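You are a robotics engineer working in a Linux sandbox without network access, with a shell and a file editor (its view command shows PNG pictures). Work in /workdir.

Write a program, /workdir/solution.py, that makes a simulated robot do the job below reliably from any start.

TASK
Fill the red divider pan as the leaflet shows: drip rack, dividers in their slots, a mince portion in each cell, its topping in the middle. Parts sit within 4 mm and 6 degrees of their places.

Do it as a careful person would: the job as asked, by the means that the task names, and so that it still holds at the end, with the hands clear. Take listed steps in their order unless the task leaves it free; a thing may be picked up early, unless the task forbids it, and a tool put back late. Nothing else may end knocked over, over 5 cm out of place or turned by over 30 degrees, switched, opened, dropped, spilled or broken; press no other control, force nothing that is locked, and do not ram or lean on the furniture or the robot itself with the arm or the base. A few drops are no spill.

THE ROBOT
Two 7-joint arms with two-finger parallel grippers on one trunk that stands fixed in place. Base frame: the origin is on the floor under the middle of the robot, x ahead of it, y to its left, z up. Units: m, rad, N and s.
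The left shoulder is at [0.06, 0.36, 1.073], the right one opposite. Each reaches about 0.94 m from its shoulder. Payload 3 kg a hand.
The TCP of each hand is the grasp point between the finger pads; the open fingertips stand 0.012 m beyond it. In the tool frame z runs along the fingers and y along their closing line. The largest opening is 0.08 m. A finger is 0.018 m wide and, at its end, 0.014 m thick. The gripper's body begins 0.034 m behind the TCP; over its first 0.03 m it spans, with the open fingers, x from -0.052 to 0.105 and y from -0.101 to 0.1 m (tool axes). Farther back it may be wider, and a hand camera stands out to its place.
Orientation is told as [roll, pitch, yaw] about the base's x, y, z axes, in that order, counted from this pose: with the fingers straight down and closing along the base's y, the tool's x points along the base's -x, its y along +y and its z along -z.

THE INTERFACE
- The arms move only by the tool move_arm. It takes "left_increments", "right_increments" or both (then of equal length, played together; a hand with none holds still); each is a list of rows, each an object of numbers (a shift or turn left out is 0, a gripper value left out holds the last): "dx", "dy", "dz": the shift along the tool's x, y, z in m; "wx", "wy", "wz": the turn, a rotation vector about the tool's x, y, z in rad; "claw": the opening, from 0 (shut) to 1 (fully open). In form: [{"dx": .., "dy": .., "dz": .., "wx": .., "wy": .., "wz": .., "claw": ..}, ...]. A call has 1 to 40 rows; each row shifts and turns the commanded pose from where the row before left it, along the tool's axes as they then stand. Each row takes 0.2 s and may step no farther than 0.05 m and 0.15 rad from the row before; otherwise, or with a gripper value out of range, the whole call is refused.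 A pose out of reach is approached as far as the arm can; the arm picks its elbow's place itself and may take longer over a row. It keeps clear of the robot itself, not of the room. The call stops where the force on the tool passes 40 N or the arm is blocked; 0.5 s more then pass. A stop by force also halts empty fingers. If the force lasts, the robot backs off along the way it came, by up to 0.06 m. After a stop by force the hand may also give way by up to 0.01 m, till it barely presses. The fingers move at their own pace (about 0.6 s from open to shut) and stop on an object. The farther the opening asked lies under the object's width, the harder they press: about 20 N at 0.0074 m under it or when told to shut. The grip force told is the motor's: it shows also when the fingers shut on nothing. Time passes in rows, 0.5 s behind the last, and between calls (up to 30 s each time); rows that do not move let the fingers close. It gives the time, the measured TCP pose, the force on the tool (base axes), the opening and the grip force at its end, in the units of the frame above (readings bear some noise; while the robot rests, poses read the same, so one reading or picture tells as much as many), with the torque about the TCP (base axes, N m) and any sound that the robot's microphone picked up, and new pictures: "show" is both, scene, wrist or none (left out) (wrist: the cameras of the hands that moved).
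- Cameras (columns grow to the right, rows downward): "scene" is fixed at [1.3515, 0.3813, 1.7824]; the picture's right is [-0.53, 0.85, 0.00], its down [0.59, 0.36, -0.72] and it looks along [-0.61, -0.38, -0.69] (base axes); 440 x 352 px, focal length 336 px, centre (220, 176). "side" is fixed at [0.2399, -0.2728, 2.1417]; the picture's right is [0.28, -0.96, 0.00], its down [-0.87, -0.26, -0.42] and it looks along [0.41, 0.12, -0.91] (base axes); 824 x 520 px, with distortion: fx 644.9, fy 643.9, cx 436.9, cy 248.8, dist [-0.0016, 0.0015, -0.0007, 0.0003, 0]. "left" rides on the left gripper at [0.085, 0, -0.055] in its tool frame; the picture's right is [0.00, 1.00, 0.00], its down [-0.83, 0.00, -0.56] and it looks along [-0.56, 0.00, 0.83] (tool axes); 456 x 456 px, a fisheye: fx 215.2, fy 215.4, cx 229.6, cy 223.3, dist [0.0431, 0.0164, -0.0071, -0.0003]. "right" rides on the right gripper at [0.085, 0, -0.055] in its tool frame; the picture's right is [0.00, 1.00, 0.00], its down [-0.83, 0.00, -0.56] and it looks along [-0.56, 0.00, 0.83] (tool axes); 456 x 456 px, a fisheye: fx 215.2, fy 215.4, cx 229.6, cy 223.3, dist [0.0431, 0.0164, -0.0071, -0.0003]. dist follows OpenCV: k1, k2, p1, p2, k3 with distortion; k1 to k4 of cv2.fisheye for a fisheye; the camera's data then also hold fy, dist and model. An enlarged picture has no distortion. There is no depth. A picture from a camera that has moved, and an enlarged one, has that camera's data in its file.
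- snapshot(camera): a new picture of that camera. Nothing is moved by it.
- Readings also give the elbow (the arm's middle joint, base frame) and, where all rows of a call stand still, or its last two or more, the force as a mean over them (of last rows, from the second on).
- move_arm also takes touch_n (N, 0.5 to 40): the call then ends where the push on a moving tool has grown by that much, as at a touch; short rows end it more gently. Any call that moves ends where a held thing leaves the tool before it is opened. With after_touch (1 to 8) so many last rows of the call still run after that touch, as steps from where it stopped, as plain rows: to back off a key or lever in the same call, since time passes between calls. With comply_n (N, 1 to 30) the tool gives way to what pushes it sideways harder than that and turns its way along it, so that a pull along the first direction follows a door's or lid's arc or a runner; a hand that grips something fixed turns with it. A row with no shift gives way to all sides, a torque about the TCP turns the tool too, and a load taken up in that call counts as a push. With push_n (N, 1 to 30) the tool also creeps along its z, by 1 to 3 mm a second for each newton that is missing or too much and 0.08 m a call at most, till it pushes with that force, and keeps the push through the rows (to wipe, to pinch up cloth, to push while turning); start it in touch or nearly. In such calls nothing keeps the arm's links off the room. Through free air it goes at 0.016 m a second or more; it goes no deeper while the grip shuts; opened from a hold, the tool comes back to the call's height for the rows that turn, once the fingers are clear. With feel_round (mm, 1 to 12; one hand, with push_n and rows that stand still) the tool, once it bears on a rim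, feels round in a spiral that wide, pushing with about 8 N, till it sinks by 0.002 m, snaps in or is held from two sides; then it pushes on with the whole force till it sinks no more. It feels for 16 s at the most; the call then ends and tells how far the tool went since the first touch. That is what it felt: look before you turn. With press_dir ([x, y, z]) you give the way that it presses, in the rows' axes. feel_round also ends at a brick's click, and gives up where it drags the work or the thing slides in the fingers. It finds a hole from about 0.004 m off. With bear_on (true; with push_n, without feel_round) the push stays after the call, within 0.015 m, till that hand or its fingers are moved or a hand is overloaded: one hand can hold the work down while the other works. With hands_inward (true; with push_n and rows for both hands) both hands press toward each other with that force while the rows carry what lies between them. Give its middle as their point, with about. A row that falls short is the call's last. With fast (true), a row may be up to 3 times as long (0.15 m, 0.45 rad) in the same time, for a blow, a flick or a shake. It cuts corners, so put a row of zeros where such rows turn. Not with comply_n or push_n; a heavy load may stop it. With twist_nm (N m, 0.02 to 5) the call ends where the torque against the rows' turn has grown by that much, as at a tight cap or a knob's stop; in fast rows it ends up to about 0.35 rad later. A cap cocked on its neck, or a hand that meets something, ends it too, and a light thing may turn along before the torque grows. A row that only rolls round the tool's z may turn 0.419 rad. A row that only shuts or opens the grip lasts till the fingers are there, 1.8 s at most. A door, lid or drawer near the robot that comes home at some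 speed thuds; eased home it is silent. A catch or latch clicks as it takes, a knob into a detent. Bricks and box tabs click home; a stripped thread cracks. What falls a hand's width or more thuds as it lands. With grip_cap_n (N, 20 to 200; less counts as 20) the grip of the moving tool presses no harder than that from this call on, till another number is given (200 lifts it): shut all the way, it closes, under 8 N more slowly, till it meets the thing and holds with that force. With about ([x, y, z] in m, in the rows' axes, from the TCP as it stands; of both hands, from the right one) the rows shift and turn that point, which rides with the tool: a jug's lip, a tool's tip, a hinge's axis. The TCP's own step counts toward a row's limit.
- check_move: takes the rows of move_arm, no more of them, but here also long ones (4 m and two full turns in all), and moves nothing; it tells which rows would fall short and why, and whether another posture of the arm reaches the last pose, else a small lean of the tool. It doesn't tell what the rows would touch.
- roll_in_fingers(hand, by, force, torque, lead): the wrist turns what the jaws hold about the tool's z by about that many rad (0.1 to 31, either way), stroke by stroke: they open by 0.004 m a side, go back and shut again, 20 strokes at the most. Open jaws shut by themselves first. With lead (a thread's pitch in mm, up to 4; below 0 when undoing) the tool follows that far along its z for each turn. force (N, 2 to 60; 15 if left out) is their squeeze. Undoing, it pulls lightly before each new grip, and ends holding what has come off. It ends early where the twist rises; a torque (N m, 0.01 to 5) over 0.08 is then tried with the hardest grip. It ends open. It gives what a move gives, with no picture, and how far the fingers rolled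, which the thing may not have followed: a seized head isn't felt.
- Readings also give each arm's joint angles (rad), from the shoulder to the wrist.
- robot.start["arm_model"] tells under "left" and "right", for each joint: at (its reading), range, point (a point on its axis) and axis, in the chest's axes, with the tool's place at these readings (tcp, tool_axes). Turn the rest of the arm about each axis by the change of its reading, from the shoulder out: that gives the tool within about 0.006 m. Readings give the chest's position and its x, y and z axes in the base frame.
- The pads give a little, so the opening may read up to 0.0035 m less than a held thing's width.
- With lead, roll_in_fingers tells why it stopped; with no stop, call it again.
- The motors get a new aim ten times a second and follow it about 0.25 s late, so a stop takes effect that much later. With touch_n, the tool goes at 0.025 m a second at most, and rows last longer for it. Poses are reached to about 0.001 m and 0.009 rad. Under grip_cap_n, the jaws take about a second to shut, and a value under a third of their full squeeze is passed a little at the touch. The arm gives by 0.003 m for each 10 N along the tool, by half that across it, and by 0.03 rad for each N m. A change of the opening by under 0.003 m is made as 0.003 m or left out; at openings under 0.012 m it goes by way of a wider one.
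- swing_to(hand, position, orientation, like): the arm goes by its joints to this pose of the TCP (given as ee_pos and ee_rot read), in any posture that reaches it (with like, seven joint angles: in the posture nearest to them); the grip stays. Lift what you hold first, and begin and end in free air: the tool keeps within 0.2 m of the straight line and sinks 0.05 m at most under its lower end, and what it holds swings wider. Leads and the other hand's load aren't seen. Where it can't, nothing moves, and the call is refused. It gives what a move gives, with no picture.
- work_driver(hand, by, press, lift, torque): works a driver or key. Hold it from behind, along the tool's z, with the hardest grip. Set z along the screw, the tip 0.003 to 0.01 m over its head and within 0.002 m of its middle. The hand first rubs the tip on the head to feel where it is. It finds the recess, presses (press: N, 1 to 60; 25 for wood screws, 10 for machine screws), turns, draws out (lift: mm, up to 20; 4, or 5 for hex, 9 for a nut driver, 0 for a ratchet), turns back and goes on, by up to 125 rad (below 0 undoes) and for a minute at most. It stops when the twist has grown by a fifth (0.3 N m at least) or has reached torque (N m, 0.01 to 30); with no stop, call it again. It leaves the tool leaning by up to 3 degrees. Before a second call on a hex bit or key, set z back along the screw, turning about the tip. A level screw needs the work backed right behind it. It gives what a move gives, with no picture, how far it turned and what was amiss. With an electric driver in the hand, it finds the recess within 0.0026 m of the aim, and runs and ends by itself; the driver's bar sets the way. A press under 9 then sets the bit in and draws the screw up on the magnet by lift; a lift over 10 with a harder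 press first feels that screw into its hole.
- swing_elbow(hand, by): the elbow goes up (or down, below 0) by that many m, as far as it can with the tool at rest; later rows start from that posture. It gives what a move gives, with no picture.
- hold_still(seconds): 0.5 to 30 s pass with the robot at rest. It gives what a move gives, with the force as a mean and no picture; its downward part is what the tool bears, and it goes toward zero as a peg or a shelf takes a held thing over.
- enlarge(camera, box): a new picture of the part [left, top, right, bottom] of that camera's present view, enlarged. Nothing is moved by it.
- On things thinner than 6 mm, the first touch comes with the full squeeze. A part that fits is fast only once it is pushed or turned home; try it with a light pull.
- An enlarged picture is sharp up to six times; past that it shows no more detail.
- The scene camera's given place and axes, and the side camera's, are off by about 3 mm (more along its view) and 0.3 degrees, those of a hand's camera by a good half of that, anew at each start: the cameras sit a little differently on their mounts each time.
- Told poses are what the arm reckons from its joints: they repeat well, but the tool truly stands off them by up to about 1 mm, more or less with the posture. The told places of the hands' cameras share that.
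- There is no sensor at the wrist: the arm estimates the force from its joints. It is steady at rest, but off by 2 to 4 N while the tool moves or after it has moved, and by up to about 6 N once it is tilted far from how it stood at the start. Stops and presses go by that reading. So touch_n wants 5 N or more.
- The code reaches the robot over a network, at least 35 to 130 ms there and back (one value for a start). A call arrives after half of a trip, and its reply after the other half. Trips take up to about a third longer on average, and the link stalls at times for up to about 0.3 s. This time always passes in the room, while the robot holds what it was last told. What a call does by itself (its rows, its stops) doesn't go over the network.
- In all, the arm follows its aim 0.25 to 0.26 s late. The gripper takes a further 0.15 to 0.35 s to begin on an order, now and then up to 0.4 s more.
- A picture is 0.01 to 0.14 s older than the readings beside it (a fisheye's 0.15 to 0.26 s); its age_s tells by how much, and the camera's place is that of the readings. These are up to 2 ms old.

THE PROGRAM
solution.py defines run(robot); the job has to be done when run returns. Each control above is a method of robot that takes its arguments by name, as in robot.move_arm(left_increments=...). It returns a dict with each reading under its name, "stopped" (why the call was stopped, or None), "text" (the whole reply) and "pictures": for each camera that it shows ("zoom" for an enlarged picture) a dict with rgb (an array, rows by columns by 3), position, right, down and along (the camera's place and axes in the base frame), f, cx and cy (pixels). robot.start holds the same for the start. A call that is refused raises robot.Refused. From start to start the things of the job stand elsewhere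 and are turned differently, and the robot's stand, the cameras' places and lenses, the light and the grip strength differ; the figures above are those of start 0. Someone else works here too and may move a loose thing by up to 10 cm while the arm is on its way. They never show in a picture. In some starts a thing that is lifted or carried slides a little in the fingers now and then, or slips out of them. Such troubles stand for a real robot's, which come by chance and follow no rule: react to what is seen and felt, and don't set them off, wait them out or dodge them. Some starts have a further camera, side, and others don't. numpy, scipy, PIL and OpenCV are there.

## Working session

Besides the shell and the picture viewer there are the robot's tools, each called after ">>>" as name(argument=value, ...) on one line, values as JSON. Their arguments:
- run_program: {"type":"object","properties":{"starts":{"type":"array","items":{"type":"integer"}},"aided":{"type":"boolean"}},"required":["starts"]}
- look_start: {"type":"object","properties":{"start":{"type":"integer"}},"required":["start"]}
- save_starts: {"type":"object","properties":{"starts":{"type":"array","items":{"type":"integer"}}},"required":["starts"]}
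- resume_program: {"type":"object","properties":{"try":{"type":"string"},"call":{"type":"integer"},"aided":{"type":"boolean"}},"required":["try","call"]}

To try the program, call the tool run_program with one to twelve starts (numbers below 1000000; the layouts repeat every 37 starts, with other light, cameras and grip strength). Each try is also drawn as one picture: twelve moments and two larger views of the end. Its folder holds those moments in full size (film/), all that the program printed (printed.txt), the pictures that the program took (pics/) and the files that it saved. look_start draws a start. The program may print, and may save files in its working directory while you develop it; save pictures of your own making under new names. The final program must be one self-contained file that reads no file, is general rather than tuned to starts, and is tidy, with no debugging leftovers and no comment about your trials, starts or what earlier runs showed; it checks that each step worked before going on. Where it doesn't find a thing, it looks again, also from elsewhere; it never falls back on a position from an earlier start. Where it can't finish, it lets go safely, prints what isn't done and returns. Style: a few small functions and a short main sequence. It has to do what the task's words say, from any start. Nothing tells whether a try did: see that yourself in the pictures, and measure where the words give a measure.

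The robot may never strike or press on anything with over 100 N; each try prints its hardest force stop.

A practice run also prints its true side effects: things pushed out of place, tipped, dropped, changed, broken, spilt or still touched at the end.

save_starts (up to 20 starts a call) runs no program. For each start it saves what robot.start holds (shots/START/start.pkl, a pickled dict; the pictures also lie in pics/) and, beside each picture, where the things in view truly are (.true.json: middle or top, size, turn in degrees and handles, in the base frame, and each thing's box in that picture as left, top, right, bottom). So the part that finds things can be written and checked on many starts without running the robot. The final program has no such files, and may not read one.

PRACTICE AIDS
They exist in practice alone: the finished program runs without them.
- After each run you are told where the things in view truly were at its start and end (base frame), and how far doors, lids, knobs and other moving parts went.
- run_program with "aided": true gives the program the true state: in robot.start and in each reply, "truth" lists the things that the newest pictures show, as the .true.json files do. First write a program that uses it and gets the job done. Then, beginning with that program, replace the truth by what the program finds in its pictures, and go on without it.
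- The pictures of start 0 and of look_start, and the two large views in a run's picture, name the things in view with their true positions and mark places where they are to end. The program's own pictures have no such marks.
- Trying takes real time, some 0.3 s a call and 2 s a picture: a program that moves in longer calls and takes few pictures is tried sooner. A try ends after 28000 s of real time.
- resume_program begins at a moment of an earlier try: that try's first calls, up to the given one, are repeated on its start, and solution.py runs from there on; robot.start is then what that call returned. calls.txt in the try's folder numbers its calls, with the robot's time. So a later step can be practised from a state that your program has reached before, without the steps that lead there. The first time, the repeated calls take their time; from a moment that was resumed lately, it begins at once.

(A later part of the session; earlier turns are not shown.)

```bash
cd /workdir && cat src/e_job.py
```

```text
# ---------------------------------------------------------------- keeping track of things

Step = namedtuple("Step", "kind along height")  # where a part belongs, along the pan and above its underside
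STEPS = ([Step("rack", 0.0, 0.004)] + [Step("divider", along, 0.0125) for along in SLOTS]
         + [Step("mince", along, 0.013) for along in CELLS]
         + [Step(kind, along, 0.0548) for kind, along in zip(TOPPINGS, CELLS)])
SEEN, CLEAR = 0.42, 0.55  # how well an outline has to fit for the thing to count as seen, and as seen for sure
STILL_THERE = {"rack": CLEAR, "divider": SEEN, FALLEN: SEEN, **dict.fromkeys(FOOD, 0.33)}  # the same before a grip
SLACK = {  # how far a thing may be off where it is expected: when loose, in the hand and in the pan
    "rack": ((8, 8, 5, 3, 3, 4), (2, 1, 3, 2, 2, 1), (3, 3, 3, 2, 2, 2)),
    "divider": ((1.5, 3, 1, 0.3, 0.3, 2), None, (1.5, 1, 3, 0.3, 2, 1.5)),
    FALLEN: ((8, 8, 10, 12, 12, 8), None, None),
    "mince": ((4, 4, 3, 5, 5, 3), (0.1, 0.1, 3, 0.3, 1, 0.3), (4, 3, 0.2, 0.2, 0.2, 3)),
    **{name: ((4, 4, 3, 5, 5, 0.1), (1, 0.1, 1, 0.1, 3, 0.1), (4, 4, 0.3, 2, 2, 0.1)) for name in TOPPINGS},
}
LOOSE, HELD, PLACED = range(3)
SIDES = np.array([(1, 0), (0, 1), (-1, 0), (0, -1)]) * 0.06  # from where a lost part is looked for
DODGES = np.array([(0, 0), (1, 1), (-1, -1), (-1, 1), (1, -1), (0, 2), (0, -2)]) * 1.5 * MM  # for a part that catches


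def alike(kind):
    return ("divider", FALLEN) if "divider" in kind else (kind,)


def nearest(views, pose):
    return sorted(views, key=lambda view: norm(view.eye - pose[:3, 3]))[:2]


class Kitchen:
    """What is known of the things on the counter, and the ways to look for them."""

    def __init__(self, robot):
        self.arms = [Arm(robot, "left", 1), Arm(robot, "right", -1)]
        self.busy = self.arms[0]
        self.board = self.pan = None
        self.loose, self.placed = [], {}
        self.stocked = HOLDERS  # the stands that still hold their dividers
        self.handled = []  # the part that was reached for last
        self.releases = {}  # the arm that let a placed part go, and its pose then

    def partner(self, arm):
        return self.arms[arm is self.arms[0]]

    def others(self, thing=None):
        return [other for other in (self.pan, *self.loose, *self.placed.values()) if other not in (None, thing)]

    def relief(self, without=None):
        return Relief(self.board, self.others(without))

    def missing(self, kind):
        """How many parts of this kind aren't accounted for."""
        kinds = alike(kind)
        return sum(step.kind in kinds for step in STEPS) - sum(thing.kind in kinds for thing in self.others())

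    def rules_out(self, thing):
        """Whether another part is noted at this one's place, or it would lie too deep in the pan for a grip."""
        hollow = ("rack",) if thing.kind in ("mince", FALLEN) else ("rack", "pan")
        point = thing.middle() + (0, 0, 0.004)
        return any(other.holds(point) for other in self.others() if other.kind not in hollow)

    def place(self, step):
        """Where a part belongs; a topping half way between the middles of its cell and of its portion."""
        portion = STEPS[STEPS.index(step) - len(CELLS)]
        x, y = self.offset(portion)[:2] / 2 if step.kind in TOPPINGS and portion in self.placed else (0, 0)
        return self.pan.pose @ frame(x, y + step.along, step.height)

    def offset(self, step):
        """How a placed part is shifted and turned from its place."""
        place, thing = self.place(step), self.placed[step]
        *_, roll, pitch, yaw = unframe(inv(place) @ thing.pose)
        shift = (thing.middle() - Thing(step.kind, place).middle()) @ place[:3, :3]
        return np.r_[shift, roll, pitch, 0 if step.kind in TOPPINGS else wrapped(yaw, np.pi)]

    def sits(self, step, share=1.0):
        """Whether a part lies within that share of the 4 mm and 6 degrees that are allowed."""
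        return step in self.placed and max(norm(self.offset(step)[:2]) / 0.004, abs(self.offset(step)[2]) / 0.006,
                                           norm(self.offset(step)[3:]) / np.radians(6)) < share

    def park(self, arm):
        return any(apart(arm.pose, arm.home) < 0.02 or arm.hop(arm.home, 0.17) for _ in range(3))

    def travel(self, arm, pose, height=0.15, **options):
        """Go to the pose once the other arm is out of the way."""
        self.busy = arm
        return self.park(self.partner(arm)) and arm.hop(pose, height, **options)

    def look_down(self, place, height, ways=8, holder=None):
        """A picture from as nearly that high above the place as an arm gets, turned in one of so many ways."""
        options = []
        for arm, way in product([holder] if holder else self.arms, range(ways)):
            wanted = place @ frame(z=height, yaw=2 * np.pi * way / ways) @ frame(pitch=0.3) @ inv(CAMERA)
            pose = arm.within_reach(wanted)
            cost = 2 * apart(pose, wanted) + 0.012 * abs(arm.twist(pose) - arm.twist(arm.pose))
            cost += 0.03 * (arm is not self.busy) + (abs(arm.twist(pose)) > 2.4 or arm.trespasses(pose))
            options.append((cost, arm, pose))
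        _, arm, pose = min(options, key=lambda option: option[0])
        self.travel(arm, pose, max(height - 0.08, 0.15), gap=None if holder else 0.08)
        return arm.look()

    def fit(self, thing, pose, views, slack, reach, outlines=OUTLINES):
        others = self.others(thing)
        twins = [other for other in others if other.kind == thing.kind == "mince" and outlines is OUTLINES]
        return fit(outlines[thing.kind], pose, views, slack, reach, others, twins)

    def measure(self, thing, views, reach=0.005):
        """Set a loose thing's pose right by the pictures; how well it then fits them."""
        pose, quality = self.fit(thing, thing.pose, views, SLACK[thing.kind][LOOSE], reach)
        fits = [(quality, quality, levelled(pose) if thing.kind == FALLEN else pose)]
        if thing.kind in FOOD:
            ways = rests(thing.kind, thing.pose, self.board)
            fits = fits if pose[2, 3] > min(way[2, 3] for way in ways) - 0.003 else []
            for way in ways:
                slack = (8, 8, 0.7, 0.5, 0.5, 8) if way[2, 2] > 0.999 else (8, 8, 2, 3, 3, 8)
                pose, quality = self.fit(thing, way, views, slack, reach)
                fits.append((quality + 0.08, quality, pose))
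        _, quality, thing.pose = max(fits, key=lambda result: result[0])
        return quality

    def search(self, kind, views):
        """The missing parts of this kind that show in the pictures."""
        rated, count = [], self.missing(kind)
        for likeness, pose in spot(kind, views, self.board[:2, 3], BOARD_HALF + 0.13)[:2 * count + 4] if count else ():
            thing = Thing(kind, pose)
            if not any(other.holds(thing.middle()) for other in self.others() if other.kind != "rack"):
                quality = self.measure(thing, nearest(views, pose), 0.008)
                astray = abs(apply(inv(self.board), thing.middle()[None])[0, :2]) - BOARD_HALF - 0.03
                rated.append((likeness * quality - norm(astray.clip(0)), quality, thing))
        found = []
        for rating, quality, thing in sorted(rated, key=lambda entry: -entry[0]):
            if rating > 0.06 and quality > SEEN and not any(other.holds(thing.middle()) for other in found):
                found.append(thing)
        return found[:count]

    def hunt(self, kind, near):
        """Look from four sides for a missing part near this pose, perhaps on top of others. True if it is seen."""
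        def doubt(thing):
            return 1.5 * norm(thing.middle()[:2] - near[:2, 3]) + self.rules_out(thing)

        views, rated = [self.look_down(frame(*near[:2, 3] + aside, BOARD), 0.21) for aside in SIDES], {}
        for form, level in product(alike(kind), BOARD + np.array([0, 0.012, 0.05])):
            slack = (10, 5, 3, 3, 3, 6) if form == "divider" else SLACK[FALLEN][LOOSE]
            spots = spot(form, views, near[:2, 3], (0.15, 0.15), level)
            guesses = {Thing(form, pose): likeness for likeness, pose in spots}
            for thing in sorted(guesses, key=lambda guess: doubt(guess) - guesses[guess])[:3]:
                thing.pose, quality = self.fit(thing, thing.pose, views, slack, 0.008, FROM_ASIDE)
                rated[thing] = quality - doubt(thing)
        TRACE.append(sorted(((round(float(rated[t]), 2), t) for t in rated), key=lambda r: -r[0])[:4])
        best = max(rated, key=rated.get, default=None)
        if best and rated[best] > 0.45 and (best.kind == "divider" or self.measure(best, views) > SEEN):
            self.loose.append(best)
        return best in self.loose

    def fit_pan(self, pose, views, reach, held=()):
        """The pan's pose by its rim and the dividers in it, and how well it fits. A handle may pass for the rim."""
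        slots = [SLOT_LINES[step.along] for step in self.placed if step.kind == "divider"]
        inside = [thing for thing in self.placed.values() if thing.kind != "divider"]
        slack = (reach / MM, reach / MM, 1, 0.2, 0.2, reach / MM / 2)
        fits = [(*fit(slots + OUTLINES["pan"], pose @ frame(y=y), views, slack, reach, [*inside, *held]), abs(y))
                for y in (0, -0.018, 0.018)]
        return max(fits, key=lambda result: result[1] - 3 * result[2])[:2]

    def locate_pan(self, views):
        """Find the pan, where it was or elsewhere. True if it is seen."""
        pose, quality = self.fit_pan(self.pan.pose, views, 0.006) if self.pan else (None, 0)
        if quality < CLEAR:
            fits = [fit(OUTLINES["pan"], guess, nearest(views, guess), (8, 8, 1, 0.2, 0.2, 4))
                    for _, guess in spot("pan", views, self.board[:2, 3], BOARD_HALF + 0.08)[:3]]
            pose, quality = max(fits + [(pose, quality)], key=lambda result: result[1])
        if quality > SEEN:
            self.set_pan(pose)
        return quality > SEEN

    def set_pan(self, pose):
        """Note the pan's pose; what lies in it moves along."""
        x, y, *_, yaw = unframe(pose)
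        before = unframe(self.pan.pose)[5] if self.pan else 0
        pose = frame(x, y, BOARD, yaw=before + wrapped(yaw - before, np.pi))
        for thing in self.placed.values():
            thing.pose = pose @ inv(self.pan.pose) @ thing.pose
        if self.pan and apart(pose, self.pan.pose) > 0.005:
            self.releases.clear()
        self.pan = Thing("pan", pose)

    def find_board(self):
        """True once the board shows in the hands' pictures, taken from other places if need be."""
        views = [arm.view() for arm in self.arms]
        for x in (0.55, 0.7, None):
            found = spot("board", views, (0.65, 0.1), (0.35, 0.7))
            if found and found[0][0] > 0.3:
                self.board = found[0][1]
                return True
            views += [self.look_down(frame(x, y, BOARD), 0.36) for y in (0.4, -0.2) if x]
        return False

    def survey(self, aside=0.0):
        """Look over the whole board and note where the pan and all parts that aren't yet in it are."""
        places = sorted((0.32, 0.11, -0.11, -0.32), key=lambda y: -y * self.busy.side)
        views = [self.look_down(self.board @ frame(aside, y + aside), 0.3) for y in places]
        for _, pose in spot("board", views, self.board[:2, 3], BOARD_HALF + 0.1)[:1]:
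            x, y, *_, yaw = unframe(fit(OUTLINES["board"][:1], pose, views, (10, 10, 1, 0.2, 0.2, 2))[0])
            self.board = frame(x, y, BOARD, yaw=yaw)
        self.loose = []
        if not self.locate_pan(views):
            return
        dividers = [Thing("divider", self.board @ frame(x, y, yaw=np.pi / 2)) for x, y in self.stocked]
        self.loose += [thing for thing in dividers if self.measure(thing, nearest(views, thing.pose), 0.003) > SEEN]
        for kind in ("rack", "mince", "green pepper", "orange pepper", "egg", "onion"):
            self.loose += self.search(kind, views)
        for thing in self.handled + self.search(FALLEN, views) + [Thing("divider", self.board @ frame(*HOLDERS[1]))]:
            if self.missing(thing.kind):
                self.hunt(thing.kind, frame(aside, aside) @ thing.pose)

    def inspect(self, step):
        """Look into the pan and note whether this part is at its place, and how it lies."""
        aside = -np.copysign(0.06, step.along) if step.kind == "divider" else 0
        views = [self.look_down(self.pan.pose @ frame(0, step.along + aside), 0.19, 4 if step.kind in FOOD else 2)]
        self.placed.pop(step, None)
        if self.locate_pan(views):
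            thing = Thing(step.kind, self.place(step))
            shifts = (0, -0.006, 0.006) if step.kind in FOOD else (0,)
            fits = [self.fit(thing, thing.pose @ frame(x), views, SLACK[step.kind][PLACED],
                             0.008 if step.kind in FOOD else 0.004, IN_PAN) for x in shifts]
            thing.pose, quality = max(fits, key=lambda result: result[1])
            TRACE.append(quality)
            if quality > 0.5:
                self.placed[step] = thing


# ---------------------------------------------------------------- the job

def straighten(arm, hold, relief):
    """Stand a held divider on the board, which squares it in the fingers. Gives the hold as the touch tells it."""
    ways = [ways_to_put([arm], "divider", place, relief, hold[None]) for place in stopovers(FALLEN, relief)[:150:5]]
    costs, poses = min(ways, key=lambda way: way[0].min())
    pose = poses[0, costs.argmin()]
    if costs.min() > NO_WAY or not arm.hop(raised(pose, 0.03), 0.2):
        return hold
    arm.settle(raised(pose, -0.012), 8)
    slid = (arm.pose[2, 3] - pose[2, 3]) / pose[2, 2]
    return hold @ frame(z=slid) if abs(slid) < 0.011 else hold


class Cook(Kitchen):
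    """Takes the parts and puts them into the pan."""

    def goal(self, step):
        """Where a part is to be let go: at its place, but mince far enough in to pass the rack's handles."""
        if step.kind != "mince":
            return self.place(step)
        along = np.clip(step.along, *self.offset(STEPS[0])[1] + np.array([-0.0803, 0.0803]))
        return self.pan.pose @ frame(0, along, step.height)

    def slide(self, thing, motion):
        """Draw a thing along with the shut fingertips on its top."""
        arm, pose = way_to_slide(self.arms, thing, motion, self.relief(thing)) or (None, None)
        if arm and self.travel(arm, raised(pose, 0.005), gap=0):
            arm.draw(motion)

    def loosen(self, thing):
        """Slide a thing that is hemmed in or too far off to where it can be gripped. True if it is seen there."""
        if self.measure(thing, [self.look_down(frame(*thing.pose[:3, 3]), 0.19)]) < SEEN:
            return False
        motion = best_shift(self.arms, thing, self.relief(thing))
        self.slide(thing, motion)
        self.loose.remove(thing)
        return self.hunt(thing.kind, motion @ thing.pose)

    def centre(self, step):
        """Slide a portion that lies in its cell to the middle of it."""
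        x, y, *_, yaw = self.offset(step)
        place = self.place(step)
        self.slide(self.placed[step], place @ inv(place @ frame(x, y, yaw=yaw)))

    def nudge(self, step):
        """Take a topping again just as it was let go, and shift it by most of what it lies off."""
        arm, grip = self.releases.pop(step)
        aim = frame(*self.pan.pose[:2, :2] @ self.offset(step)[:2] * -0.85) @ grip
        if self.travel(arm, raised(grip, 0.012), gap=GRIPS[step.kind].width + 0.012) and arm.settle(grip, 6):
            arm.pinch(step.kind)
            if arm.has(step.kind) and arm.move(raised(grip, 0.004), raised(aim, 0.004)) and arm.settle(aim, 6):
                self.releases[step] = arm, aim
        arm.let_go(GRIPS[step.kind].width + 0.008)

    def approach(self, thing, goal):
        """Bring the open hand over the thing till a close look bears out where it is. Gives arm, hold and grip."""
        for _ in range(4):
            relief = self.relief(thing)
            costs, poses, gaps = ways_to_take(self.arms, thing.kind, thing.pose, relief)
            costs += onward(self.arms, thing.kind, goal, relief)[..., None]
            side, hold, turn = np.unravel_index(costs.argmin(), costs.shape)
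            arm, grip, before = self.arms[side], poses[hold, turn], thing.pose
            if costs.min() > NO_WAY or not self.travel(arm, raised(grip, 0.045), gap=gaps[hold, turn]):
                break
            if self.measure(thing, [arm.look()]) < STILL_THERE[thing.kind]:
                break
            change = unframe(inv(before) @ thing.pose)
            if norm(change[:3]) < 0.007 and norm(change[3:]) < 0.15:
                return arm, holds(thing.kind)[hold], thing.pose @ inv(before) @ grip
        return None, None, None

    def take(self, thing, goal):
        """Grip the thing and lift it a little. Gives the arm and its hold, or None."""
        arm, hold, grip = self.approach(thing, goal)
        if arm is None:
            return None
        kind, gap, up = thing.kind, arm.gap, frame(*thing.pose[:3, 2] * 0.02) @ grip
        if kind == FALLEN and top_side(arm.magnify(thing.parts()[0]), thing.pose) < 0:
            thing.pose = thing.pose @ frame(yaw=np.pi)
        arm.move(raised(up, arm.pose[2, 3] - up[2, 3]), up)
        if arm.settle(grip, 6):
            if kind == FALLEN:  # so thin that the fingertips have to touch the board
                arm.move(raised(arm.pose, -0.004), touch_n=6, step=0.0005)
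            arm.pinch(kind)
            self.stocked = [(x, y) for x, y in self.stocked if apart(self.board @ frame(x, y), thing.pose) > 0.02]
            if arm.has(kind) and arm.gap < GRIPS[kind].width + 0.004:
                if any(not arm.has(kind) or arm.move(up) for _ in range(3)) and arm.has(kind):
                    return self.upend(arm, thing) if kind == FALLEN else (arm, hold)
        arm.let_go(gap)
        return None

    def upend(self, arm, thing):
        """Pass a divider that is held by its edges to the other hand, and take it back by its faces.

        Gives the arm and its hold; if it goes wrong, None, and the divider is laid down again.
        """
        other, quarter = self.partner(arm), -arm.side * np.pi / 2
        meeting = frame(0.66, 0, 1.12, roll=quarter / 2, yaw=quarter)
        top = np.sign(arm.pose[:3, 1] @ thing.pose[:3, 1])
        crosswise = meeting @ frame(z=-0.0115, roll=-top * np.pi / 2) @ frame(z=-0.0245)
        if (self.travel(arm, meeting) and other.take_from(arm, crosswise @ BY_END)
                and other.move(meeting @ inv(UPENDED) @ BY_END) and arm.take_from(other, meeting) and self.park(other)):
            thing.kind = "divider"
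            return arm, UPENDED
        for holder in self.arms:
            if holder.has("divider"):
                thing.pose = stopovers(FALLEN, self.relief(thing))[0]
                self.set_down(holder, thing.pose)
        return None

    def set_down(self, arm, place):
        """Lower whatever the hand holds till it touches, and let it go."""
        self.travel(arm, raised(place, 0.13), 0.2)
        arm.settle(raised(place, 0.012), 6)
        arm.let_go(0.08)

    def put(self, arm, thing, hold, step, stopover=None):
        """Carry the thing to its place, or to the stopover, and let it go there. False if it doesn't get there.

        One that won't go into the pan is taken back to where it came from.
        """
        kind, origin, into_pan = thing.kind, thing.pose, stopover is None

        def release():
            costs, poses = ways_to_put([arm], kind, self.goal(step) if into_pan else stopover, relief, hold[None])
            return poses[0, costs.argmin()]

        def shift(x, y):
            return self.pan.pose @ frame(x, y) @ inv(self.pan.pose)

        inward = -np.copysign(0.004, step.along) if into_pan and abs(step.along) > 0.07 else 0
        dodges, down = cycle(DODGES), False
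        for attempt in range(8):
            relief = self.relief(thing)
            aim = release()
            detours = [shift(x, 0) for x in ((0, 0.115, -0.115) if into_pan and not attempt else (0,))]
            if arm.move(*carriage(arm, kind, hold, shift(0, inward) @ aim, relief, detours)) and arm.has(kind):
                view = arm.look()
                hold = self.measure_held(arm, thing, hold, view)
                steady = not into_pan or self.check_pan(arm, thing, view, may_search=attempt < 4)
                if steady and norm((release() - aim)[:2, 3]) < 0.005:
                    aim = shift(*next(dodges)) @ release()
                    down = self.lower(arm, kind, way_down(arm, kind, hold, aim, shift(0, inward), relief))
                    if kind == "divider" and not down and arm.has(kind):
                        hold = straighten(arm, hold, relief)
            if down or not arm.has(kind):
                break
        held, thing.pose = arm.has(kind), arm.pose @ inv(hold)
        self.releases.pop(step, None)
        if down and into_pan:
            self.releases[step] = arm, arm.pose
        if held and into_pan and not down:
            self.put(arm, thing, hold, step, origin)
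        else:
            arm.let_go(GRIPS[kind].width + 0.008)
        return held and down

    def lower(self, arm, kind, way):
        """Feel the way down with the held thing. False if it catches; one that has slid in the grip lands early."""
        arm.move(way[0])
        down = all(arm.settle(pose, 6 if kind in FOOD else 8) and arm.has(kind) for pose in way[1:])
        return down or kind != "mince" and apart(arm.pose, way[-1]) < 0.014

    def measure_held(self, arm, thing, hold, view):
        """The hold as the picture shows it, since things slide in the fingers."""
        thing.pose, slack = arm.pose @ inv(hold), SLACK[thing.kind][HELD]
        if slack:
            pose, quality = self.fit(thing, thing.pose, [view], slack, 0.004)
            TRACE.append(quality)
            thing.pose = pose if quality > SEEN else thing.pose
        return inv(thing.pose) @ arm.pose

    def check_pan(self, arm, thing, view, may_search):
        """True if the pan is about where it was; else it is looked for from higher up."""
        pose, quality = self.fit_pan(self.pan.pose, [view], 0.003, [thing])
        TRACE.append(quality)
        steep = view.eye[2] > BOARD + 0.115
        if quality > CLEAR and apart(pose, self.pan.pose) < (0.004 if steep else 0.007):
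            self.set_pan(pose if steep else self.pan.pose)
        elif may_search:
            self.locate_pan([self.look_down(self.pan.pose, 0.3, holder=arm)])
            return False
        return True

    def fetch(self, step):
        """Bring the handiest part of this kind to its place, or one move nearer to it. False if that goes wrong."""
        goal = self.goal(step)
        routes = [(*route(self.arms, thing.kind, thing.pose, goal, self.relief(thing)), thing)
                  for thing in self.loose if thing.kind in alike(step.kind)]
        if not routes:
            return False
        cost, stopover, thing = min(routes, key=lambda option: option[0] + 20 * apart(option[2].pose, goal))
        self.handled = [thing]
        if cost > NO_WAY:
            return thing.kind in (*FOOD, FALLEN) and self.loosen(thing)
        taken = self.take(thing, goal if stopover is None else stopover)
        if not taken:
            return False
        if self.put(taken[0], thing, taken[1], step, stopover) and stopover is not None:
            thing.pose = stopover
            return True
        self.loose.remove(thing)
        self.inspect(step)
        return step in self.placed or self.hunt(thing.kind, thing.pose)

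    def correct(self, step):
        """Shift a part toward its place without taking it out of the pan. False if that isn't the way for it."""
        if step.kind == "mince":
            self.centre(step)
        elif step.kind in TOPPINGS and step in self.releases and self.sits(step, 1.3):
            self.nudge(step)
        else:
            return False
        return True

    def fill(self, step):
        """See a part into its place, with new looks and new tries if it is moved, lost or lands badly.

        While a lost part isn't found, no other one is fetched, for it may lie in the way.
        """
        corrections, unseen = 0, self.missing(step.kind)
        for attempt in range(12):
            if step in self.placed:
                if self.sits(step, (0.4 if step.kind in FOOD else 0.9) + 0.08 * corrections) or corrections == 4:
                    break
                corrections += 1
                if self.correct(step):
                    self.inspect(step)
                    continue
                self.loose.append(self.placed.pop(step))
            if self.missing(step.kind) > unseen or not self.fetch(step):
                self.survey((0, 0.03, -0.03)[attempt % 3])
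                if self.missing(step.kind):
                    self.inspect(step)
        return self.sits(step, 2)

    def take_stock(self):
        """Find the board, the pan and the parts, with new looks from aside while some are missing."""
        for aside in (0, -0.04, 0.04) if self.find_board() else ():
            self.survey(aside)
            if self.pan and not any(self.missing(step.kind) for step in STEPS):
                break
        return self.pan is not None

    def recheck(self, step):
        self.inspect(step)
        if not self.sits(step, 0.9):
            self.fill(step)

    def finish(self):
        """Lay down whatever a hand still holds, take the hands away and tell what isn't done."""
        for arm in self.arms:
            if any(arm.has(kind) for kind in GRIPS):
                self.set_down(arm, stopovers(FALLEN, self.relief())[0])
            self.park(arm)
        for step in STEPS:
            if not self.sits(step):
                print(f"Not done: the {step.kind} at {step.along / MM:+.0f} mm along the pan isn't at its place")


def run(robot):
    cook = Cook(robot)
    try:
        if cook.take_stock() and all(cook.fill(step) for step in STEPS):
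            for step in STEPS[-len(TOPPINGS):-1]:
                cook.recheck(step)
    except robot.Refused as refusal:
        print("A move was refused:", refusal)
    cook.finish()
```

```bash
cd /workdir && cat src/c_vision.py
```

```text
# ---------------------------------------------------------------- seeing

ANY = (-9, 9)
COLOURS = {  # limits of brightness, redness and blueness, each as a logarithm and counted from the board's
    "yellow": (ANY, (-0.15, 0.15), (-0.25, 0.22)),
    "red": (ANY, (0.62, 9), (0.05, 9)),
    "mince": ((-1.7, 0.3), (0.12, 0.72), (-0.1, 0.55)),
    "steel": (ANY, (-0.3, 0.2), (0.2, 0.8)),
    "green": (ANY, (-9, -0.12), (-9, 0.25)),
    "orange": (ANY, (0.12, 0.8), (-9, 0.03)),
    "white": ((-0.25, 9), (-0.2, 0.08), (0.2, 0.7)),
    "yolk": (ANY, (-0.1, 0.35), (-9, 0.2)),
}


def solids(parts):
    """The bounding planes of convex parts."""
    planes = [np.unique(ConvexHull(part).equations.round(6), axis=0) for part in parts]
    return np.array([np.resize(own, (max(map(len, planes)), 4)) for own in planes], np.float32)


class Outline:
    """Convex parts of one colour."""

    def __init__(self, colour, *parts):
        self.colour, self.parts, self.solids, ends, sides = colour, parts, solids(parts), [], []
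        for hull in map(ConvexHull, parts):
            for (face, corner), other in np.ndenumerate(hull.neighbors):
                if face < other and not np.allclose(*hull.equations[[face, other]]):
                    ends.append(hull.points[np.delete(hull.simplices[face], corner)])
                    sides.append(hull.equations[[face, other]])
        self.ends, self.sides = np.array(ends), np.array(sides)

    def contour(self, eye):
        """Points along the silhouette as seen from the eye, their outward normals and their weights."""
        facing = self.sides @ np.r_[eye, 1] > 0
        edges = np.flatnonzero(facing[:, 0] != facing[:, 1])
        lengths = norm(self.ends[edges, 1] - self.ends[edges, 0], axis=1) / 0.005
        counts = np.ceil(lengths).astype(int)
        shares = np.concatenate([(np.arange(count) + 0.5) / count for count in counts])[:, None]
        edges = edges.repeat(counts)
        way = self.ends[edges, 1] - self.ends[edges, 0]
        points = self.ends[edges, 0] + shares * way
        normals = np.cross(way, points - eye)
        sines = norm(normals, axis=1) / norm(way, axis=1) / norm(points - eye, axis=1)
        normals *= (np.sign((normals * self.sides[edges, :, :3].sum(1)).sum(1)) / norm(normals, axis=1))[:, None]
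        outer = ~crosses(self.solids, eye, points + normals * MM, 9)
        return points[outer], normals[outer], ((lengths / counts).repeat(counts) * sines)[outer]


def crosses(planes, eye, points, depth=1.0, margin=0.0):
    """Whether the sight lines to the points meet one of the solids within this share of their length."""
    slope = planes[..., :3] @ np.float32(points - eye).T + 1e-12
    share = np.float32(margin - planes @ np.r_[eye, 1])[..., None] / slope
    enter, leave = np.where(slope < 0, share, 0).max(1), np.where(slope > 0, share, depth).min(1)
    return (np.maximum(enter, 0) < np.minimum(leave, depth)).any(0)


HOLES = [box((x - 2.5, x + 2.5), (y - 2.5, y + 2.5), (8.9, 9))
         for x, y in product((np.arange(4) - 1.5) * 20, (np.arange(12) - 5.5) * 17.47)]
BARE_CORNER = np.vstack([box((-110,), (310, 420), (-12, 0)), box((0,), (420,), (-12, 0))])  # by the dividers' stands
OUTLINES = {
    "board": [Outline("yellow", part) for part in (box((-110, 110), (-420, 420), (-12, 0)), BARE_CORNER)],
    "pan": [Outline("red", rounded(55.3, 115.6, 4, [(58.5, 0), (60.5, 0)]),
                    box((-39.4, 39.4), (-131.5, 131.5), (58, 61))),
            Outline("dark", box((-54.3, 54.3), (-113.8, 113.8), (61.4, 61.5)))],
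    "rack": [Outline("hole", *HOLES), Outline("steel", SHAPES["rack"][0])],
    "divider": [Outline(colour, box((-52, 52), (-1, 1), (48.8, 49))) for colour in ("bright", "steel")],
    FALLEN: [Outline("plate", *SHAPES[FALLEN])],
    "mince": [Outline("mince", *SHAPES["mince"])],
    "onion": [Outline("purple", *SLICE)],
    "green pepper": [Outline("green", *SLICE)],
    "egg": [Outline("yolk", rounded(11.5, 11.5, 11.5, [(10.4, 0), (10.5, 0)])), Outline("white", *SLICE)],
    "orange pepper": [Outline("orange", *SLICE)],
}
FROM_ASIDE = {**OUTLINES, "divider": [*OUTLINES["divider"], Outline("steel", *SHAPES["divider"])]}
SLOT_LINES = {y: Outline("steel", box((-50, 50), (y / MM - 1, y / MM + 1), (61.3, 61.5))) for y in SLOTS}
IN_PAN = {**OUTLINES, "divider": OUTLINES["divider"][:1],
          "mince": [Outline(colour, *SHAPES["mince"]) for colour in ("mince", "bright")],
          "onion": [Outline("bright", rounded(19.2, 19.2, 19.2, [(10.4, 0), (10.5, 0)]))]}
SOLIDS = {kind: solids(parts) for kind, parts in SHAPES.items()}
FINGER = [box((-9, -8.9), (49.3, 54.4), (-10, 8)), box((-9, -8.9), (52.4, 67), (21.7, 40)),
          np.vstack([box((-9, -8.9), (48, 55.8), (5.3,)), box((-9, -8.9), (59, 67), (22,))])]
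FINGERS = [Outline("bright", *FINGER, *(part * (1, -1, 1) for part in FINGER))]  # white faces of the open fingers


class View:
    """A picture from a hand's camera."""

    def __init__(self, picture, hand, gap):
        self.lens, self.hand, self.gap, self.eye = picture, hand, gap, np.array(picture["position"])
        self.axes = np.column_stack([picture[name] for name in ("right", "down", "along")])
        self.fingers = solids(hand_parts(gap)[:5])
        self.rgb = cv2.GaussianBlur(picture["rgb"].astype(np.float32), (0, 0), 0.6) + 8
        red, green, blue = cv2.split(np.log(self.rgb))
        tones = np.dstack([(red + green + blue) / 3, red - green, blue - green])
        board = tones[(abs(tones[..., 1:] - (0.15, -0.58)) < (0.13, 0.2)).all(-1)]
        self.tones = tones - np.float32(np.median(board, 0) if len(board) > 2000 else (4.4, 0.15, -0.57))
        self.scores = {}

    def score(self, colour):
        """From 0 to 1, how much each pixel has this colour."""
        if colour not in self.scores:
            light = self.tones[..., 0].copy()
            if colour == "hole":
                disc = cv2.getStructuringElement(cv2.MORPH_ELLIPSE, (15, 15))
                self.scores[colour] = np.clip(cv2.morphologyEx(light, cv2.MORPH_BLACKHAT, disc) / 0.5, 0, 1)
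            elif colour == "plate":  # steel, which on the grey counter shows only by its shine
                self.scores[colour] = self.score("steel") * (0.4 + 0.8 * self.score("bright"))
            elif colour == "purple":
                self.scores[colour] = np.clip((self.tones[..., 2] - 0.3) / 0.35, 0, 1)
            elif colour in ("bright", "dark"):
                contrast = light - cv2.blur(light, (25, 25))
                self.scores[colour] = np.clip(0.5 + (contrast if colour == "bright" else -contrast), 0, 1)
            else:
                low, high = np.float32(COLOURS[colour]).T
                inside = np.minimum(self.tones - low, high - self.tones) / np.float32((0.5, 0.14, 0.14))
                self.scores[colour] = np.clip(inside.min(-1) + 0.5, 0, 1)
        return self.scores[colour]

    def project(self, points):
        local = (points - self.eye) @ self.axes
        across = norm(local[..., :2], axis=-1, keepdims=True) + 1e-12
        angle = np.arctan2(across, local[..., 2:])
        if self.lens.get("model") == "fisheye":
            radius = angle * np.polyval([*self.lens["dist"][::-1], 1], np.minimum(angle, 1.3) ** 2)
        else:
            radius = np.tan(np.minimum(angle, 1.3))
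        pixels = local[..., :2] / across * radius * (self.lens["f"], self.lens.get("fy", self.lens["f"]))
        return np.float32(pixels + (self.lens["cx"] - 0.5, self.lens["cy"] - 0.5))

    def sample(self, image, points):
        return cv2.remap(image, self.project(points), None, cv2.INTER_LINEAR, borderMode=cv2.BORDER_REPLICATE)

    def shows(self, points, things=()):
        """Whether the points lie in the picture, with neither the hand nor one of the things before them."""
        off_centre = self.project(points) - np.array(self.rgb.shape[1::-1]) / 2
        shown = (abs(off_centre).max(-1) < len(self.rgb) / 2 - 5) & (norm(off_centre, axis=-1) < 1.1 * self.lens["f"])
        for pose, planes in [(self.hand, self.fingers)] + [(thing.pose, SOLIDS[thing.kind]) for thing in things]:
            local = apply(inv(pose), np.vstack([self.eye, points[shown]]))
            shown[shown] = ~crosses(planes, local[0], local[1:], margin=MM)
        return shown

    def edges(self, colour, points, normals, reach):
        """Along each normal, where the likeliest edge of this colour lies, how clear it is, and the search's step."""
        steps = np.maximum(norm(points - self.eye, axis=1) / self.lens["f"] * 0.7, reach / 5)
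        ticks = np.arange(-14, 15)
        lines = points[:, None] + normals[:, None] * (steps[:, None] * ticks)[..., None]
        rgb, score = self.sample(self.rgb, lines), self.sample(self.score(colour), lines)
        change = norm(rgb[:, 4:-2] - rgb[:, 2:-4], axis=-1) / rgb.mean((1, 2))[:, None]
        fall = (score[:, :-6] + score[:, 1:-5] - score[:, 5:-1] - score[:, 6:]) / 2
        clarity = change / (change + 0.3) * (0.15 + fall.clip(0))
        peaks = (change[:, 1:-1] >= change[:, :-2]) & (change[:, 1:-1] > change[:, 2:])
        nearness = np.exp(-0.5 * (ticks[4:-4] / np.maximum(reach / steps, 2.0)[:, None]) ** 2)
        rated = clarity[:, 1:-1] * peaks * nearness
        best, rows = rated.argmax(1), np.arange(len(points))
        before, peak, after = (change[rows, best + k] for k in range(3))
        tick = ticks[4:-4][best] + np.clip(0.5 * (after - before) / (2 * peak - before - after + 1e-6), -0.5, 0.5)
        return tick * steps, rated[rows, best], steps


def fit(outlines, pose, views, slack, reach=0.008, things=(), twins=()):
    """The pose near the given one whose outlines lie on the pictures' edges, and how well they do, from 0 to 1.

    Slack tells how far it may be off, along (mm) and about (degrees) its own axes. Things may hide it; those of them
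    that are its twins also blot out the edges that they stand behind.
    """
    pivot = frame(*np.vstack(outlines[-1].parts).mean(0))
    prior = np.diag(1 / np.r_[np.multiply(slack[:3], MM), np.radians(slack[3:])] ** 2)
    first = pose = pose @ pivot
    for reach in np.geomspace(reach, max(reach / 5, MM), 7)[[0, 1, 2, 3, 4, 5, 6, 6, 6]]:
        normal, pull, found, total = prior.copy(), prior @ unframe(inv(pose) @ first), 0, 1e-9
        for view, outline in product(views, outlines):
            own = pose @ inv(pivot)
            eye = apply(inv(own), view.eye[None])[0]
            local, outward, weights = outline.contour(eye)
            beside = local + outward * 0.002
            shown = view.shows(apply(own, local), things)
            for thing in twins:
                there = apply(inv(thing.pose) @ own, np.vstack([eye, beside]))
                shown &= ~crosses(SOLIDS[thing.kind], there[0], there[1:], 9)
            if shown.any():
                local, outward, weights = local[shown], outward[shown], weights[shown]
                offsets, clarity, steps = view.edges(outline.colour, apply(own, local), outward @ own[:3, :3].T, reach)
                levers = np.c_[outward, np.cross(local - pivot[:3, 3], outward)]
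                weighted = levers.T * (weights * clarity / (steps ** 2 + (0.5 * MM) ** 2))
                normal, pull = normal + weighted @ levers, pull + weighted @ offsets
                found, total = found + weights @ np.minimum(clarity / 0.3, 1), total + weights.sum()
                TRACE.append((view, apply(own, local), outward @ own[:3, :3].T, offsets, clarity, local, weights))
        pose = pose @ frame(*np.linalg.solve(normal, pull))
    return pose @ inv(pivot), found / (total + 3)


def mount_error(view):
    """How far the camera's told place is off, in the hand's axes."""
    body = copy(view)
    body.fingers = view.fingers[4:]
    return (inv(view.hand) @ fit(FINGERS, view.hand, [body], (2, 2, 2, 0.01, 0.01, 0.01), 0.003)[0])[:3, 3]


def top_side(view, pose):
    """Toward which side of its y a fallen divider's top lies. Its corners are round, the lower ones cut off farther."""
    pose, _ = fit(OUTLINES[FALLEN], pose, [view], (3, 3, 2, 1, 1, 2), 0.003)
    points = np.array([(52, 19, 2), (46.5, 24.5, 2), (50.8, 23.3, 2)]) * MM
    normals, fullness = np.array([(1, 0, 0), (0, 1, 0), (0.707, 0.707, 0)]), 0
    for corner in product((1, -1), (1, -1), (1,)):
        offsets, *_ = view.edges("steel", apply(pose, points * corner), normals * corner @ pose[:3, :3].T, 0.0012)
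        fullness += corner[1] * offsets @ (-0.707, -0.707, 1)
        TRACE.append(corner[1] * offsets @ (-0.707, -0.707, 1))
    return 1 if fullness > 0 else -1


def stencil(outline, yaw, cell):
    """The outline from above, as weights on a grid: positive just inside it, negative just outside."""
    parts = [apply(frame(yaw=yaw), part)[:, 1::-1] / cell for part in outline.parts]
    half = np.ceil(abs(np.vstack(parts)).max(0)).astype(int) + 6
    inside = np.zeros(2 * half[::-1] + 1, np.uint8)
    for part in parts:
        cv2.fillConvexPoly(inside, cv2.convexHull(np.int32((part * 0.99 + half) * 16)), 1, shift=4)
    inner, outer = (cv2.distanceTransform(side, cv2.DIST_L2, 3) for side in (inside, 1 - inside))
    inner, outer = (np.float32((0 < depth) & (depth < 4.5)) for depth in (inner, outer))
    return inner / inner.sum() - outer / outer.sum()


def spot(kind, views, middle, half, level=BOARD):
    """Where such a thing seems to stand, within half of the middle: (likeness, pose) pairs, the likeliest first."""
    cell = 0.005 if kind == "board" else 0.002
    xs, ys = (np.arange(mid - span, mid + span, cell) for mid, span in zip(middle, half))
    yaws = np.radians([0] if kind in TOPPINGS else range(-8, 9, 2) if kind == "board" else
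                      range(-90, 90, 10 if kind == "mince" else 3))
    likeness = np.zeros((len(yaws), len(xs), len(ys)), np.float32)
    outlines = OUTLINES[kind][:1] if kind == "egg" else OUTLINES[kind]
    for outline in outlines:
        height = level + min(outline.parts[0][:, 2].max(), 0.03 if kind == "mince" else 1)
        grid = np.stack(np.broadcast_arrays(xs[:, None], ys, height), -1)
        coarse = grid[::5, ::5]
        weights = [cv2.resize(view.shows(coarse.reshape(-1, 3)).reshape(coarse.shape[:2])
                              * ((view.eye[2] - height) / norm(coarse - view.eye, axis=-1)) ** 12, grid.shape[1::-1])
                   for view in views]
        plan = sum(weight * view.sample(view.score(outline.colour), grid) for view, weight in zip(views, weights))
        plan = np.float32(plan / (sum(weights) + 1e-9))
        for layer, yaw in zip(likeness, yaws):
            layer += cv2.filter2D(plan, -1, stencil(outline, yaw, cell), borderType=cv2.BORDER_CONSTANT)
    best = likeness.max(0) / len(outlines)
    peaks = np.argwhere((best == cv2.dilate(best, np.ones((13, 13)))) & (best > 0.08))
    found = [(best[i, j], frame(xs[i], ys[j], level, yaw=yaws[likeness[:, i, j].argmax()])) for i, j in peaks]
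    return sorted(found, key=lambda pair: -pair[0])


def rests(kind, pose, board):
    """How a thing at about this place can lie: on the board, on the counter, or leaning from one to the other."""
    x, y, *_, yaw = unframe(inv(board) @ pose)
    side = np.argmax(abs(np.array([x, y])) - BOARD_HALF)
    out = np.sign([x, y]) * np.eye(2)[side]
    over = out @ (x, y) - BOARD_HALF[side]
    extent = (apply(frame(yaw=yaw), SHAPES[kind][0])[:, :2] @ out).max()
    tilt = np.arcsin((BOARD - COUNTER) / (np.clip(over, 0, extent) + extent))
    leaning = frame(x, y, -np.clip(over, 0, extent) * np.tan(tilt), -out[1] * tilt, out[0] * tilt, yaw)
    ways = [(over < 0.008, frame(x, y, yaw=yaw)), (-0.008 < over < extent + 0.008, leaning),
            (over > extent - 0.008, frame(x, y, COUNTER - BOARD, yaw=yaw))]
    return [board @ way for possible, way in ways if possible]


def levelled(pose):
    """The pose of a thin thing, laid flat on the board or the counter if it lies that low."""
    x, y, z, *_, yaw = unframe(pose)
    return next((frame(x, y, level, yaw=yaw) for level in (BOARD, COUNTER) if abs(z - level) < 0.003), pose)
TRACE = []
```

```bash
cd /workdir && cat dev/t_local.py dev/cases.py dev/build.sh dev/rdiv.sh dev/resume_odd.py
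```

```text
exec(open('/workdir/dev/cases.py').read())
L=log('048_start108'); t={'centre':[0.523,0.469,0.958],'tilt':0}
extra=[('108',3,'divider',np.array([.533,.439,.958]),t,L[3:7]),('108',18,'divider',np.array([.5247,.5143,.922]),t,L[18:22])]
for run,first,kind,lead,t,es in extra+list(cases(*sys.argv[2:])):
    if kind[:3] not in sys.argv[1] and sys.argv[1]!='all': continue
    t0=time.process_time(); k=kitchen(es[0]); views=[V(e) for e in es]; it=iter(views); k.look_down=lambda *a: next(it); TRACE.clear()
    r=k.hunt(kind,frame(*lead)); res=[x for x in TRACE if isinstance(x,list)][0]
    def mid(th): return apply(th.pose,np.array([[0,0,HEIGHT.get(th.kind,.002 if th.kind==FALLEN else .011)/2]]))[0]
    print(run[-2:],first,kind[:3],'z%.0f t%d'%((t['centre'][2]-BOARD)*1000,t['tilt']),r,'|',' | '.join('%s r%.2f e%.0f t%.0f'%(th.kind[:3],q,norm(mid(th)-t['centre'])*1000,np.degrees(norm(unframe(th.pose)[3:5]))) for q,th in res[:3]),'%.0fs'%(time.process_time()-t0),flush=True)
exec(open('/workdir/dev/vt.py').read())
def cases(batch='046'):
    for f in sorted(glob.glob(f'/workdir/runs/{batch}_*/cases.pks')):
        run=f.split('/')[-2]; L=log(run); h=open(f,'rb')
        while h.peek(1):
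            first,kind,lead,t=pickle.load(h)
            es=[e for e in L[first:first+6] if e['label']=='around'][:4]
            yield run,first,kind,lead,t,es
def kitchen(e):
    k=Kitchen.__new__(Kitchen); k.board=e['board']; th=[Thing(a,b) for a,b in e['things']]
    k.pan=th[0]; k.placed={}; k.loose=th[1:]; k.stocked=HOLDERS; k.returned=[]; k.releases={}
    return k
def hunts(run,ends):
    """(run, first, kind, near, truth, entries) of the hunts that end at these log numbers"""
    import re
    L=log(run); notes=open(f'/workdir/runs/{run}/notes.txt').read()
    for end,centre,tilt in ends:
        m=re.search(r'HUNT %d (\D+?) (\[.*?\])'%end,notes)
        yield run,end-3,m.group(1),np.array(eval(m.group(2)))/1000,{'centre':centre,'tilt':tilt},L[end-3:end+1]
#!/bin/bash
cd /workdir
S="src/a_geom.py src/c_vision.py src/b_arm.py src/d_plan.py src/e_job.py"
if [ "$1" = dev ]; then cat $S dev/aidlib.py dev/spy.py > solution.py
elif [ "$1" = drop ]; then cat $S dev/aidlib.py dev/spy.py dev/dropper.py > solution.py; echo "$2" >> solution.py
else cat $S | grep -v TRACE > solution.py; fi
python -c "import solution" && rm -rf __pycache__
#!/bin/bash
# dev/rdiv.sh x y : build a resume program for the divider steps
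cd /workdir
cat src/a_geom.py src/c_vision.py src/b_arm.py src/d_plan.py src/e_job.py > solution.py
echo -e "\n\nBOARD_AT = ($1, $2)" >> solution.py
cat ${3:-dev/resume_div.py} dev/aidlib.py dev/spy.py >> solution.py
python -c "import solution" && rm -rf __pycache__
def run(robot):
    cook = Cook(robot); cook.now = 'odd'; T = {}
    for arm in cook.arms: arm.fingers(.08)
    for x, y in ((.62, .5), (.66, .2), (.66, -.12)):
        cook.look_down(frame(x, y, BOARD), .33); T.update({(t['name'], *np.round(t['centre'], 2)): t for t in things_of(cook.busy.reading)})
    T = list(T.values()); P = [t for t in T if t['name'] == 'red divider pan'][0]
    cook.board = frame(.606, .224, BOARD, yaw=np.radians(-1)) if P['centre'][1] > .2 else frame(.715, .11, BOARD)
    cook.set_pan(true_pose(P, cook.board)); odd = None
    for t in T:
        kind = NAMES.get(t['name'])
        if kind in (None, 'pan'): continue
        thing = Thing(kind, true_pose(t, cook.board))
        steps = [s for s in STEPS if s.kind == kind and apart(cook.place(s), thing.pose) < .008]
        if steps: cook.placed[steps[0]] = thing
        elif thing.pose[2, 3] > BOARD + .006: odd = t; note('ODD', t)
        else: cook.loose.append(thing)
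    cook.stocked = [h for h in HOLDERS if any(t.kind == 'divider' and apart(cook.board @ frame(*h), t.pose) < .005 for t in cook.loose)]
    kind = NAMES[odd['name']]; cook.handled = [Thing(kind, frame(*np.add(odd['centre'], (.01, -.03, 0))))]
    cook.hunt(kind, cook.handled[0].pose)
    for step in STEPS:
        if step.kind == kind and step not in cook.placed: note('FILL', step.along, cook.fill(step))
    for arm in cook.arms: cook.park(arm)
```

```bash
cd /workdir && cat dev/vt.py | head -40; (time python dev/t_local.py all) > out/local_before.txt 2>&1; cat out/local_before.txt
```

```text
import sys,time; sys.path.insert(0,'/workdir/dev')
import numpy as np
np.set_printoptions(precision=2,suppress=True,linewidth=200)
from logs import *
for f in ('src/a_geom.py','src/b_arm.py','src/c_vision.py','src/d_plan.py','src/e_job.py','dev/aidlib.py'): exec(open('/workdir/'+f).read())
RUNS=['011_start0','011_start1','011_start3']+['012_start%d'%s for s in (2,4,7,9,12,14,15,17,21,27,31,36)]
def mkview(e,shift=None):
    v=View(e['pic'],e['pose'],e['gap'])
    if shift is not None: v.eye=v.eye+e['pose'][:3,:3]@shift
    return v
def truths(e): return [Thing(NAMES[t['name']],true_pose(t,e['board'])) for t in e['truth'] if t['name'] in NAMES]
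def draw(view,n=1,sc=3,pad=25,size=None,text='',gamma=.75):
    tr=[t for t in TRACE if t[0] is view][-n:]
    if not tr: return np.zeros((50,50,3),np.uint8)
    uv=np.vstack([view.project(t[1]) for t in tr]); lo=np.maximum(uv.min(0)-pad,0).astype(int); hi=np.minimum(uv.max(0)+pad,455).astype(int)
    if size:
        c=(lo+hi)//2; h=max(hi-lo)//2; lo=np.maximum(c-h,0); hi=np.minimum(c+h,455); sc=size/max(hi-lo)
    im=cv2.resize(view.lens['rgb'][lo[1]:hi[1],lo[0]:hi[0]],None,fx=sc,fy=sc,interpolation=cv2.INTER_CUBIC); im=(255*(im/255.)**gamma).astype(np.uint8)
    for t in tr:
        a=(view.project(t[1])+.5-lo)*sc; b=(view.project(t[1]+t[2]*t[3][:,None])+.5-lo)*sc
        for p,q,c in zip(a,b,t[4]):
            cv2.circle(im,tuple(np.int32(p)),1,(0,255,255) if c>.3 else (0,90,255) if c>.08 else (255,0,255),-1)
            if c>.08: cv2.line(im,tuple(np.int32(p)),tuple(np.int32(q)),(255,255,255),1)
    return tag(im,text)
def err(P,Q,kind):
    o=unframe(inv(Q)@P); o[5]=0 if kind in TOPPINGS else wrapped(o[5],np.pi)
    c=np.array([[0,0,HEIGHT.get(kind,.011)/2]])
    return np.r_[(apply(inv(Q)@P,c)-c)[0]/MM,np.degrees(o[3:])]
import common
def startview(s,arm):
    st=common.start(s); P=frame(*st[arm+'_ee_pos']); P[:3,:3]=Rotation.from_euler('xyz',st[arm+'_ee_rot']).as_matrix()
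    return View(st['pictures'][arm],P,st[arm+'_finger_gap'])
def calib(v):
    keep=v.fingers; v.fingers=v.fingers[4:]
    P,q=fit(FINGERS,v.hand,[v],(2,2,2,.01,.01,.01),.003); v.fingers=keep
    return -(inv(v.hand)@P)[:3,3],q
def load(r):
    L=log(r); sh={}
    if 'shift' in L[0]: return L
    for arm in ('left','right'):
08 3 div z36 t0 True | div r0.57 e2 t2 | div r0.57 e1 t1 | fal r0.17 e141 t22 10s
08 18 div z36 t0 True | div r0.54 e1 t1 | div r0.53 e1 t1 | div r0.29 e25 t19 10s
60 10 div z13 t90 True | fal r0.90 e2 t2 | fal r0.90 e2 t2 | fal r0.90 e2 t2 10s
60 15 div z36 t0 True | div r0.66 e1 t1 | div r0.65 e1 t1 | div r0.65 e1 t1 10s
60 20 div z1 t90 True | fal r0.89 e2 t1 | fal r0.89 e2 t1 | fal r0.89 e1 t0 10s
60 25 min z21 t0 True | min r0.85 e0 t1 | min r0.85 e0 t0 | min r0.85 e0 t1 2s
60 30 min z36 t90 False | min r0.10 e128 t6 | min r0.08 e114 t10 | min r0.04 e85 t25 2s
60 35 min z21 t0 True | min r0.83 e2 t0 | min r0.82 e2 t1 | min r0.82 e2 t1 2s
61 10 div z9 t98 True | fal r0.90 e1 t10 | fal r0.90 e1 t9 | fal r0.90 e1 t10 10s
61 15 div z-1 t107 True | fal r0.72 e2 t0 | fal r0.72 e1 t21 | fal r0.33 e124 t44 9s
61 20 div z24 t0 True | div r0.68 e1 t1 | div r0.67 e1 t1 | div r0.42 e45 t9 9s
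61 25 min z21 t0 True | min r0.76 e2 t4 | min r0.76 e2 t0 | min r0.67 e4 t10 2s
61 30 min z63 t0 True | min r0.73 e1 t1 | min r0.50 e11 t3 | min r0.39 e30 t15 2s
61 35 min z21 t0 True | min r0.84 e2 t2 | min r0.84 e2 t0 | min r0.84 e2 t2 2s
62 15 div z22 t69 True | fal r0.88 e2 t22 | fal r0.87 e2 t22 | fal r0.87 e2 t22 9s
62 20 div z-5 t70 True | fal r0.80 e69 t10 | fal r0.65 e2 t21 | fal r0.65 e2 t21 10s
62 25 div z7 t103 True | fal r0.88 e1 t15 | fal r0.88 e1 t15 | fal r0.88 e1 t15 11s
62 30 min z23 t90 True | min r0.62 e3 t1 | min r0.62 e3 t9 | min r0.62 e3 t10 3s
62 35 min z21 t0 True | min r0.88 e1 t0 | min r0.87 e1 t1 | min r0.87 e1 t1 3s
62 40 min z21 t0 True | min r0.78 e0 t1 | min r0.77 e0 t2 | min r0.77 e0 t2 3s
63 10 div z1 t90 True | fal r0.90 e1 t0 | fal r0.89 e1 t1 | fal r0.89 e1 t1 13s
63 15 div z13 t90 True | fal r0.83 e1 t0 | fal r0.83 e1 t0 | fal r0.82 e1 t0 11s
63 20 div z4 t90 True | fal r0.75 e2 t5 | fal r0.75 e3 t5 | fal r0.71 e38 t1 12s
63 25 min z23 t90 True | min r0.67 e4 t8 | min r0.67 e4 t1 | min r0.37 e26 t17 3s
63 30 min z21 t0 True | min r0.76 e2 t0 | min r0.75 e2 t1 | min r0.71 e1 t9 3s
64 10 div z13 t90 True | fal r0.90 e0 t2 | fal r0.90 e0 t2 | fal r0.90 e0 t2 11s
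64 15 div z-2 t111 True | fal r0.75 e99 t2 | fal r0.68 e1 t22 | fal r0.68 e1 t22 12s
64 20 div z36 t0 True | div r0.75 e1 t1 | div r0.75 e1 t1 | div r0.52 e59 t7 11s
65 10 div z36 t0 True | div r0.81 e2 t2 | div r0.80 e1 t4 | div r0.56 e38 t5 10s
65 15 div z36 t0 True | div r0.72 e1 t1 | div r0.71 e1 t1 | div r0.37 e37 t10 11s
65 20 div z-921 t90 True | fal r0.48 e1073 t2 | fal r0.48 e1073 t2 | fal r0.23 e1032 t41 11s
65 25 min z21 t0 True | min r0.88 e2 t0 | min r0.88 e2 t2 | min r0.87 e2 t1 3s
65 30 min z21 t0 True | min r0.83 e2 t0 | min r0.82 e2 t2 | min r0.82 e2 t1 3s
65 35 min z21 t0 True | min r0.82 e3 t0 | min r0.80 e3 t2 | min r0.41 e31 t3 3s
66 10 div z-1 t98 True | fal r0.60 e1 t19 | fal r0.60 e2 t0 | div r0.28 e152 t0 10s
66 15 div z36 t0 True | div r0.59 e2 t1 | div r0.59 e2 t1 | div r0.43 e14 t18 10s
66 20 div z1 t90 True | fal r0.90 e1 t1 | fal r0.90 e1 t0 | fal r0.89 e1 t1 10s
66 25 min z21 t0 False | min r0.32 e56 t24 | min r0.24 e50 t13 | min r0.07 e44 t16 2s
67 10 div z9 t105 True | fal r0.88 e1 t15 | fal r0.88 e1 t15 | fal r0.88 e1 t16 10s
67 15 div z17 t81 True | fal r0.74 e0 t11 | fal r0.73 e0 t11 | fal r0.73 e0 t11 10s
67 20 div z7 t75 True | fal r0.90 e1 t15 | fal r0.90 e1 t15 | fal r0.89 e1 t16 10s
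67 25 min z63 t0 True | min r0.56 e1 t1 | min r0.26 e31 t2 | min r0.09 e75 t12 3s
67 30 min z21 t0 True | min r0.80 e1 t0 | min r0.79 e1 t2 | min r0.79 e1 t2 4s

real	5m16.993s
user	5m16.383s
sys	0m0.640s
```

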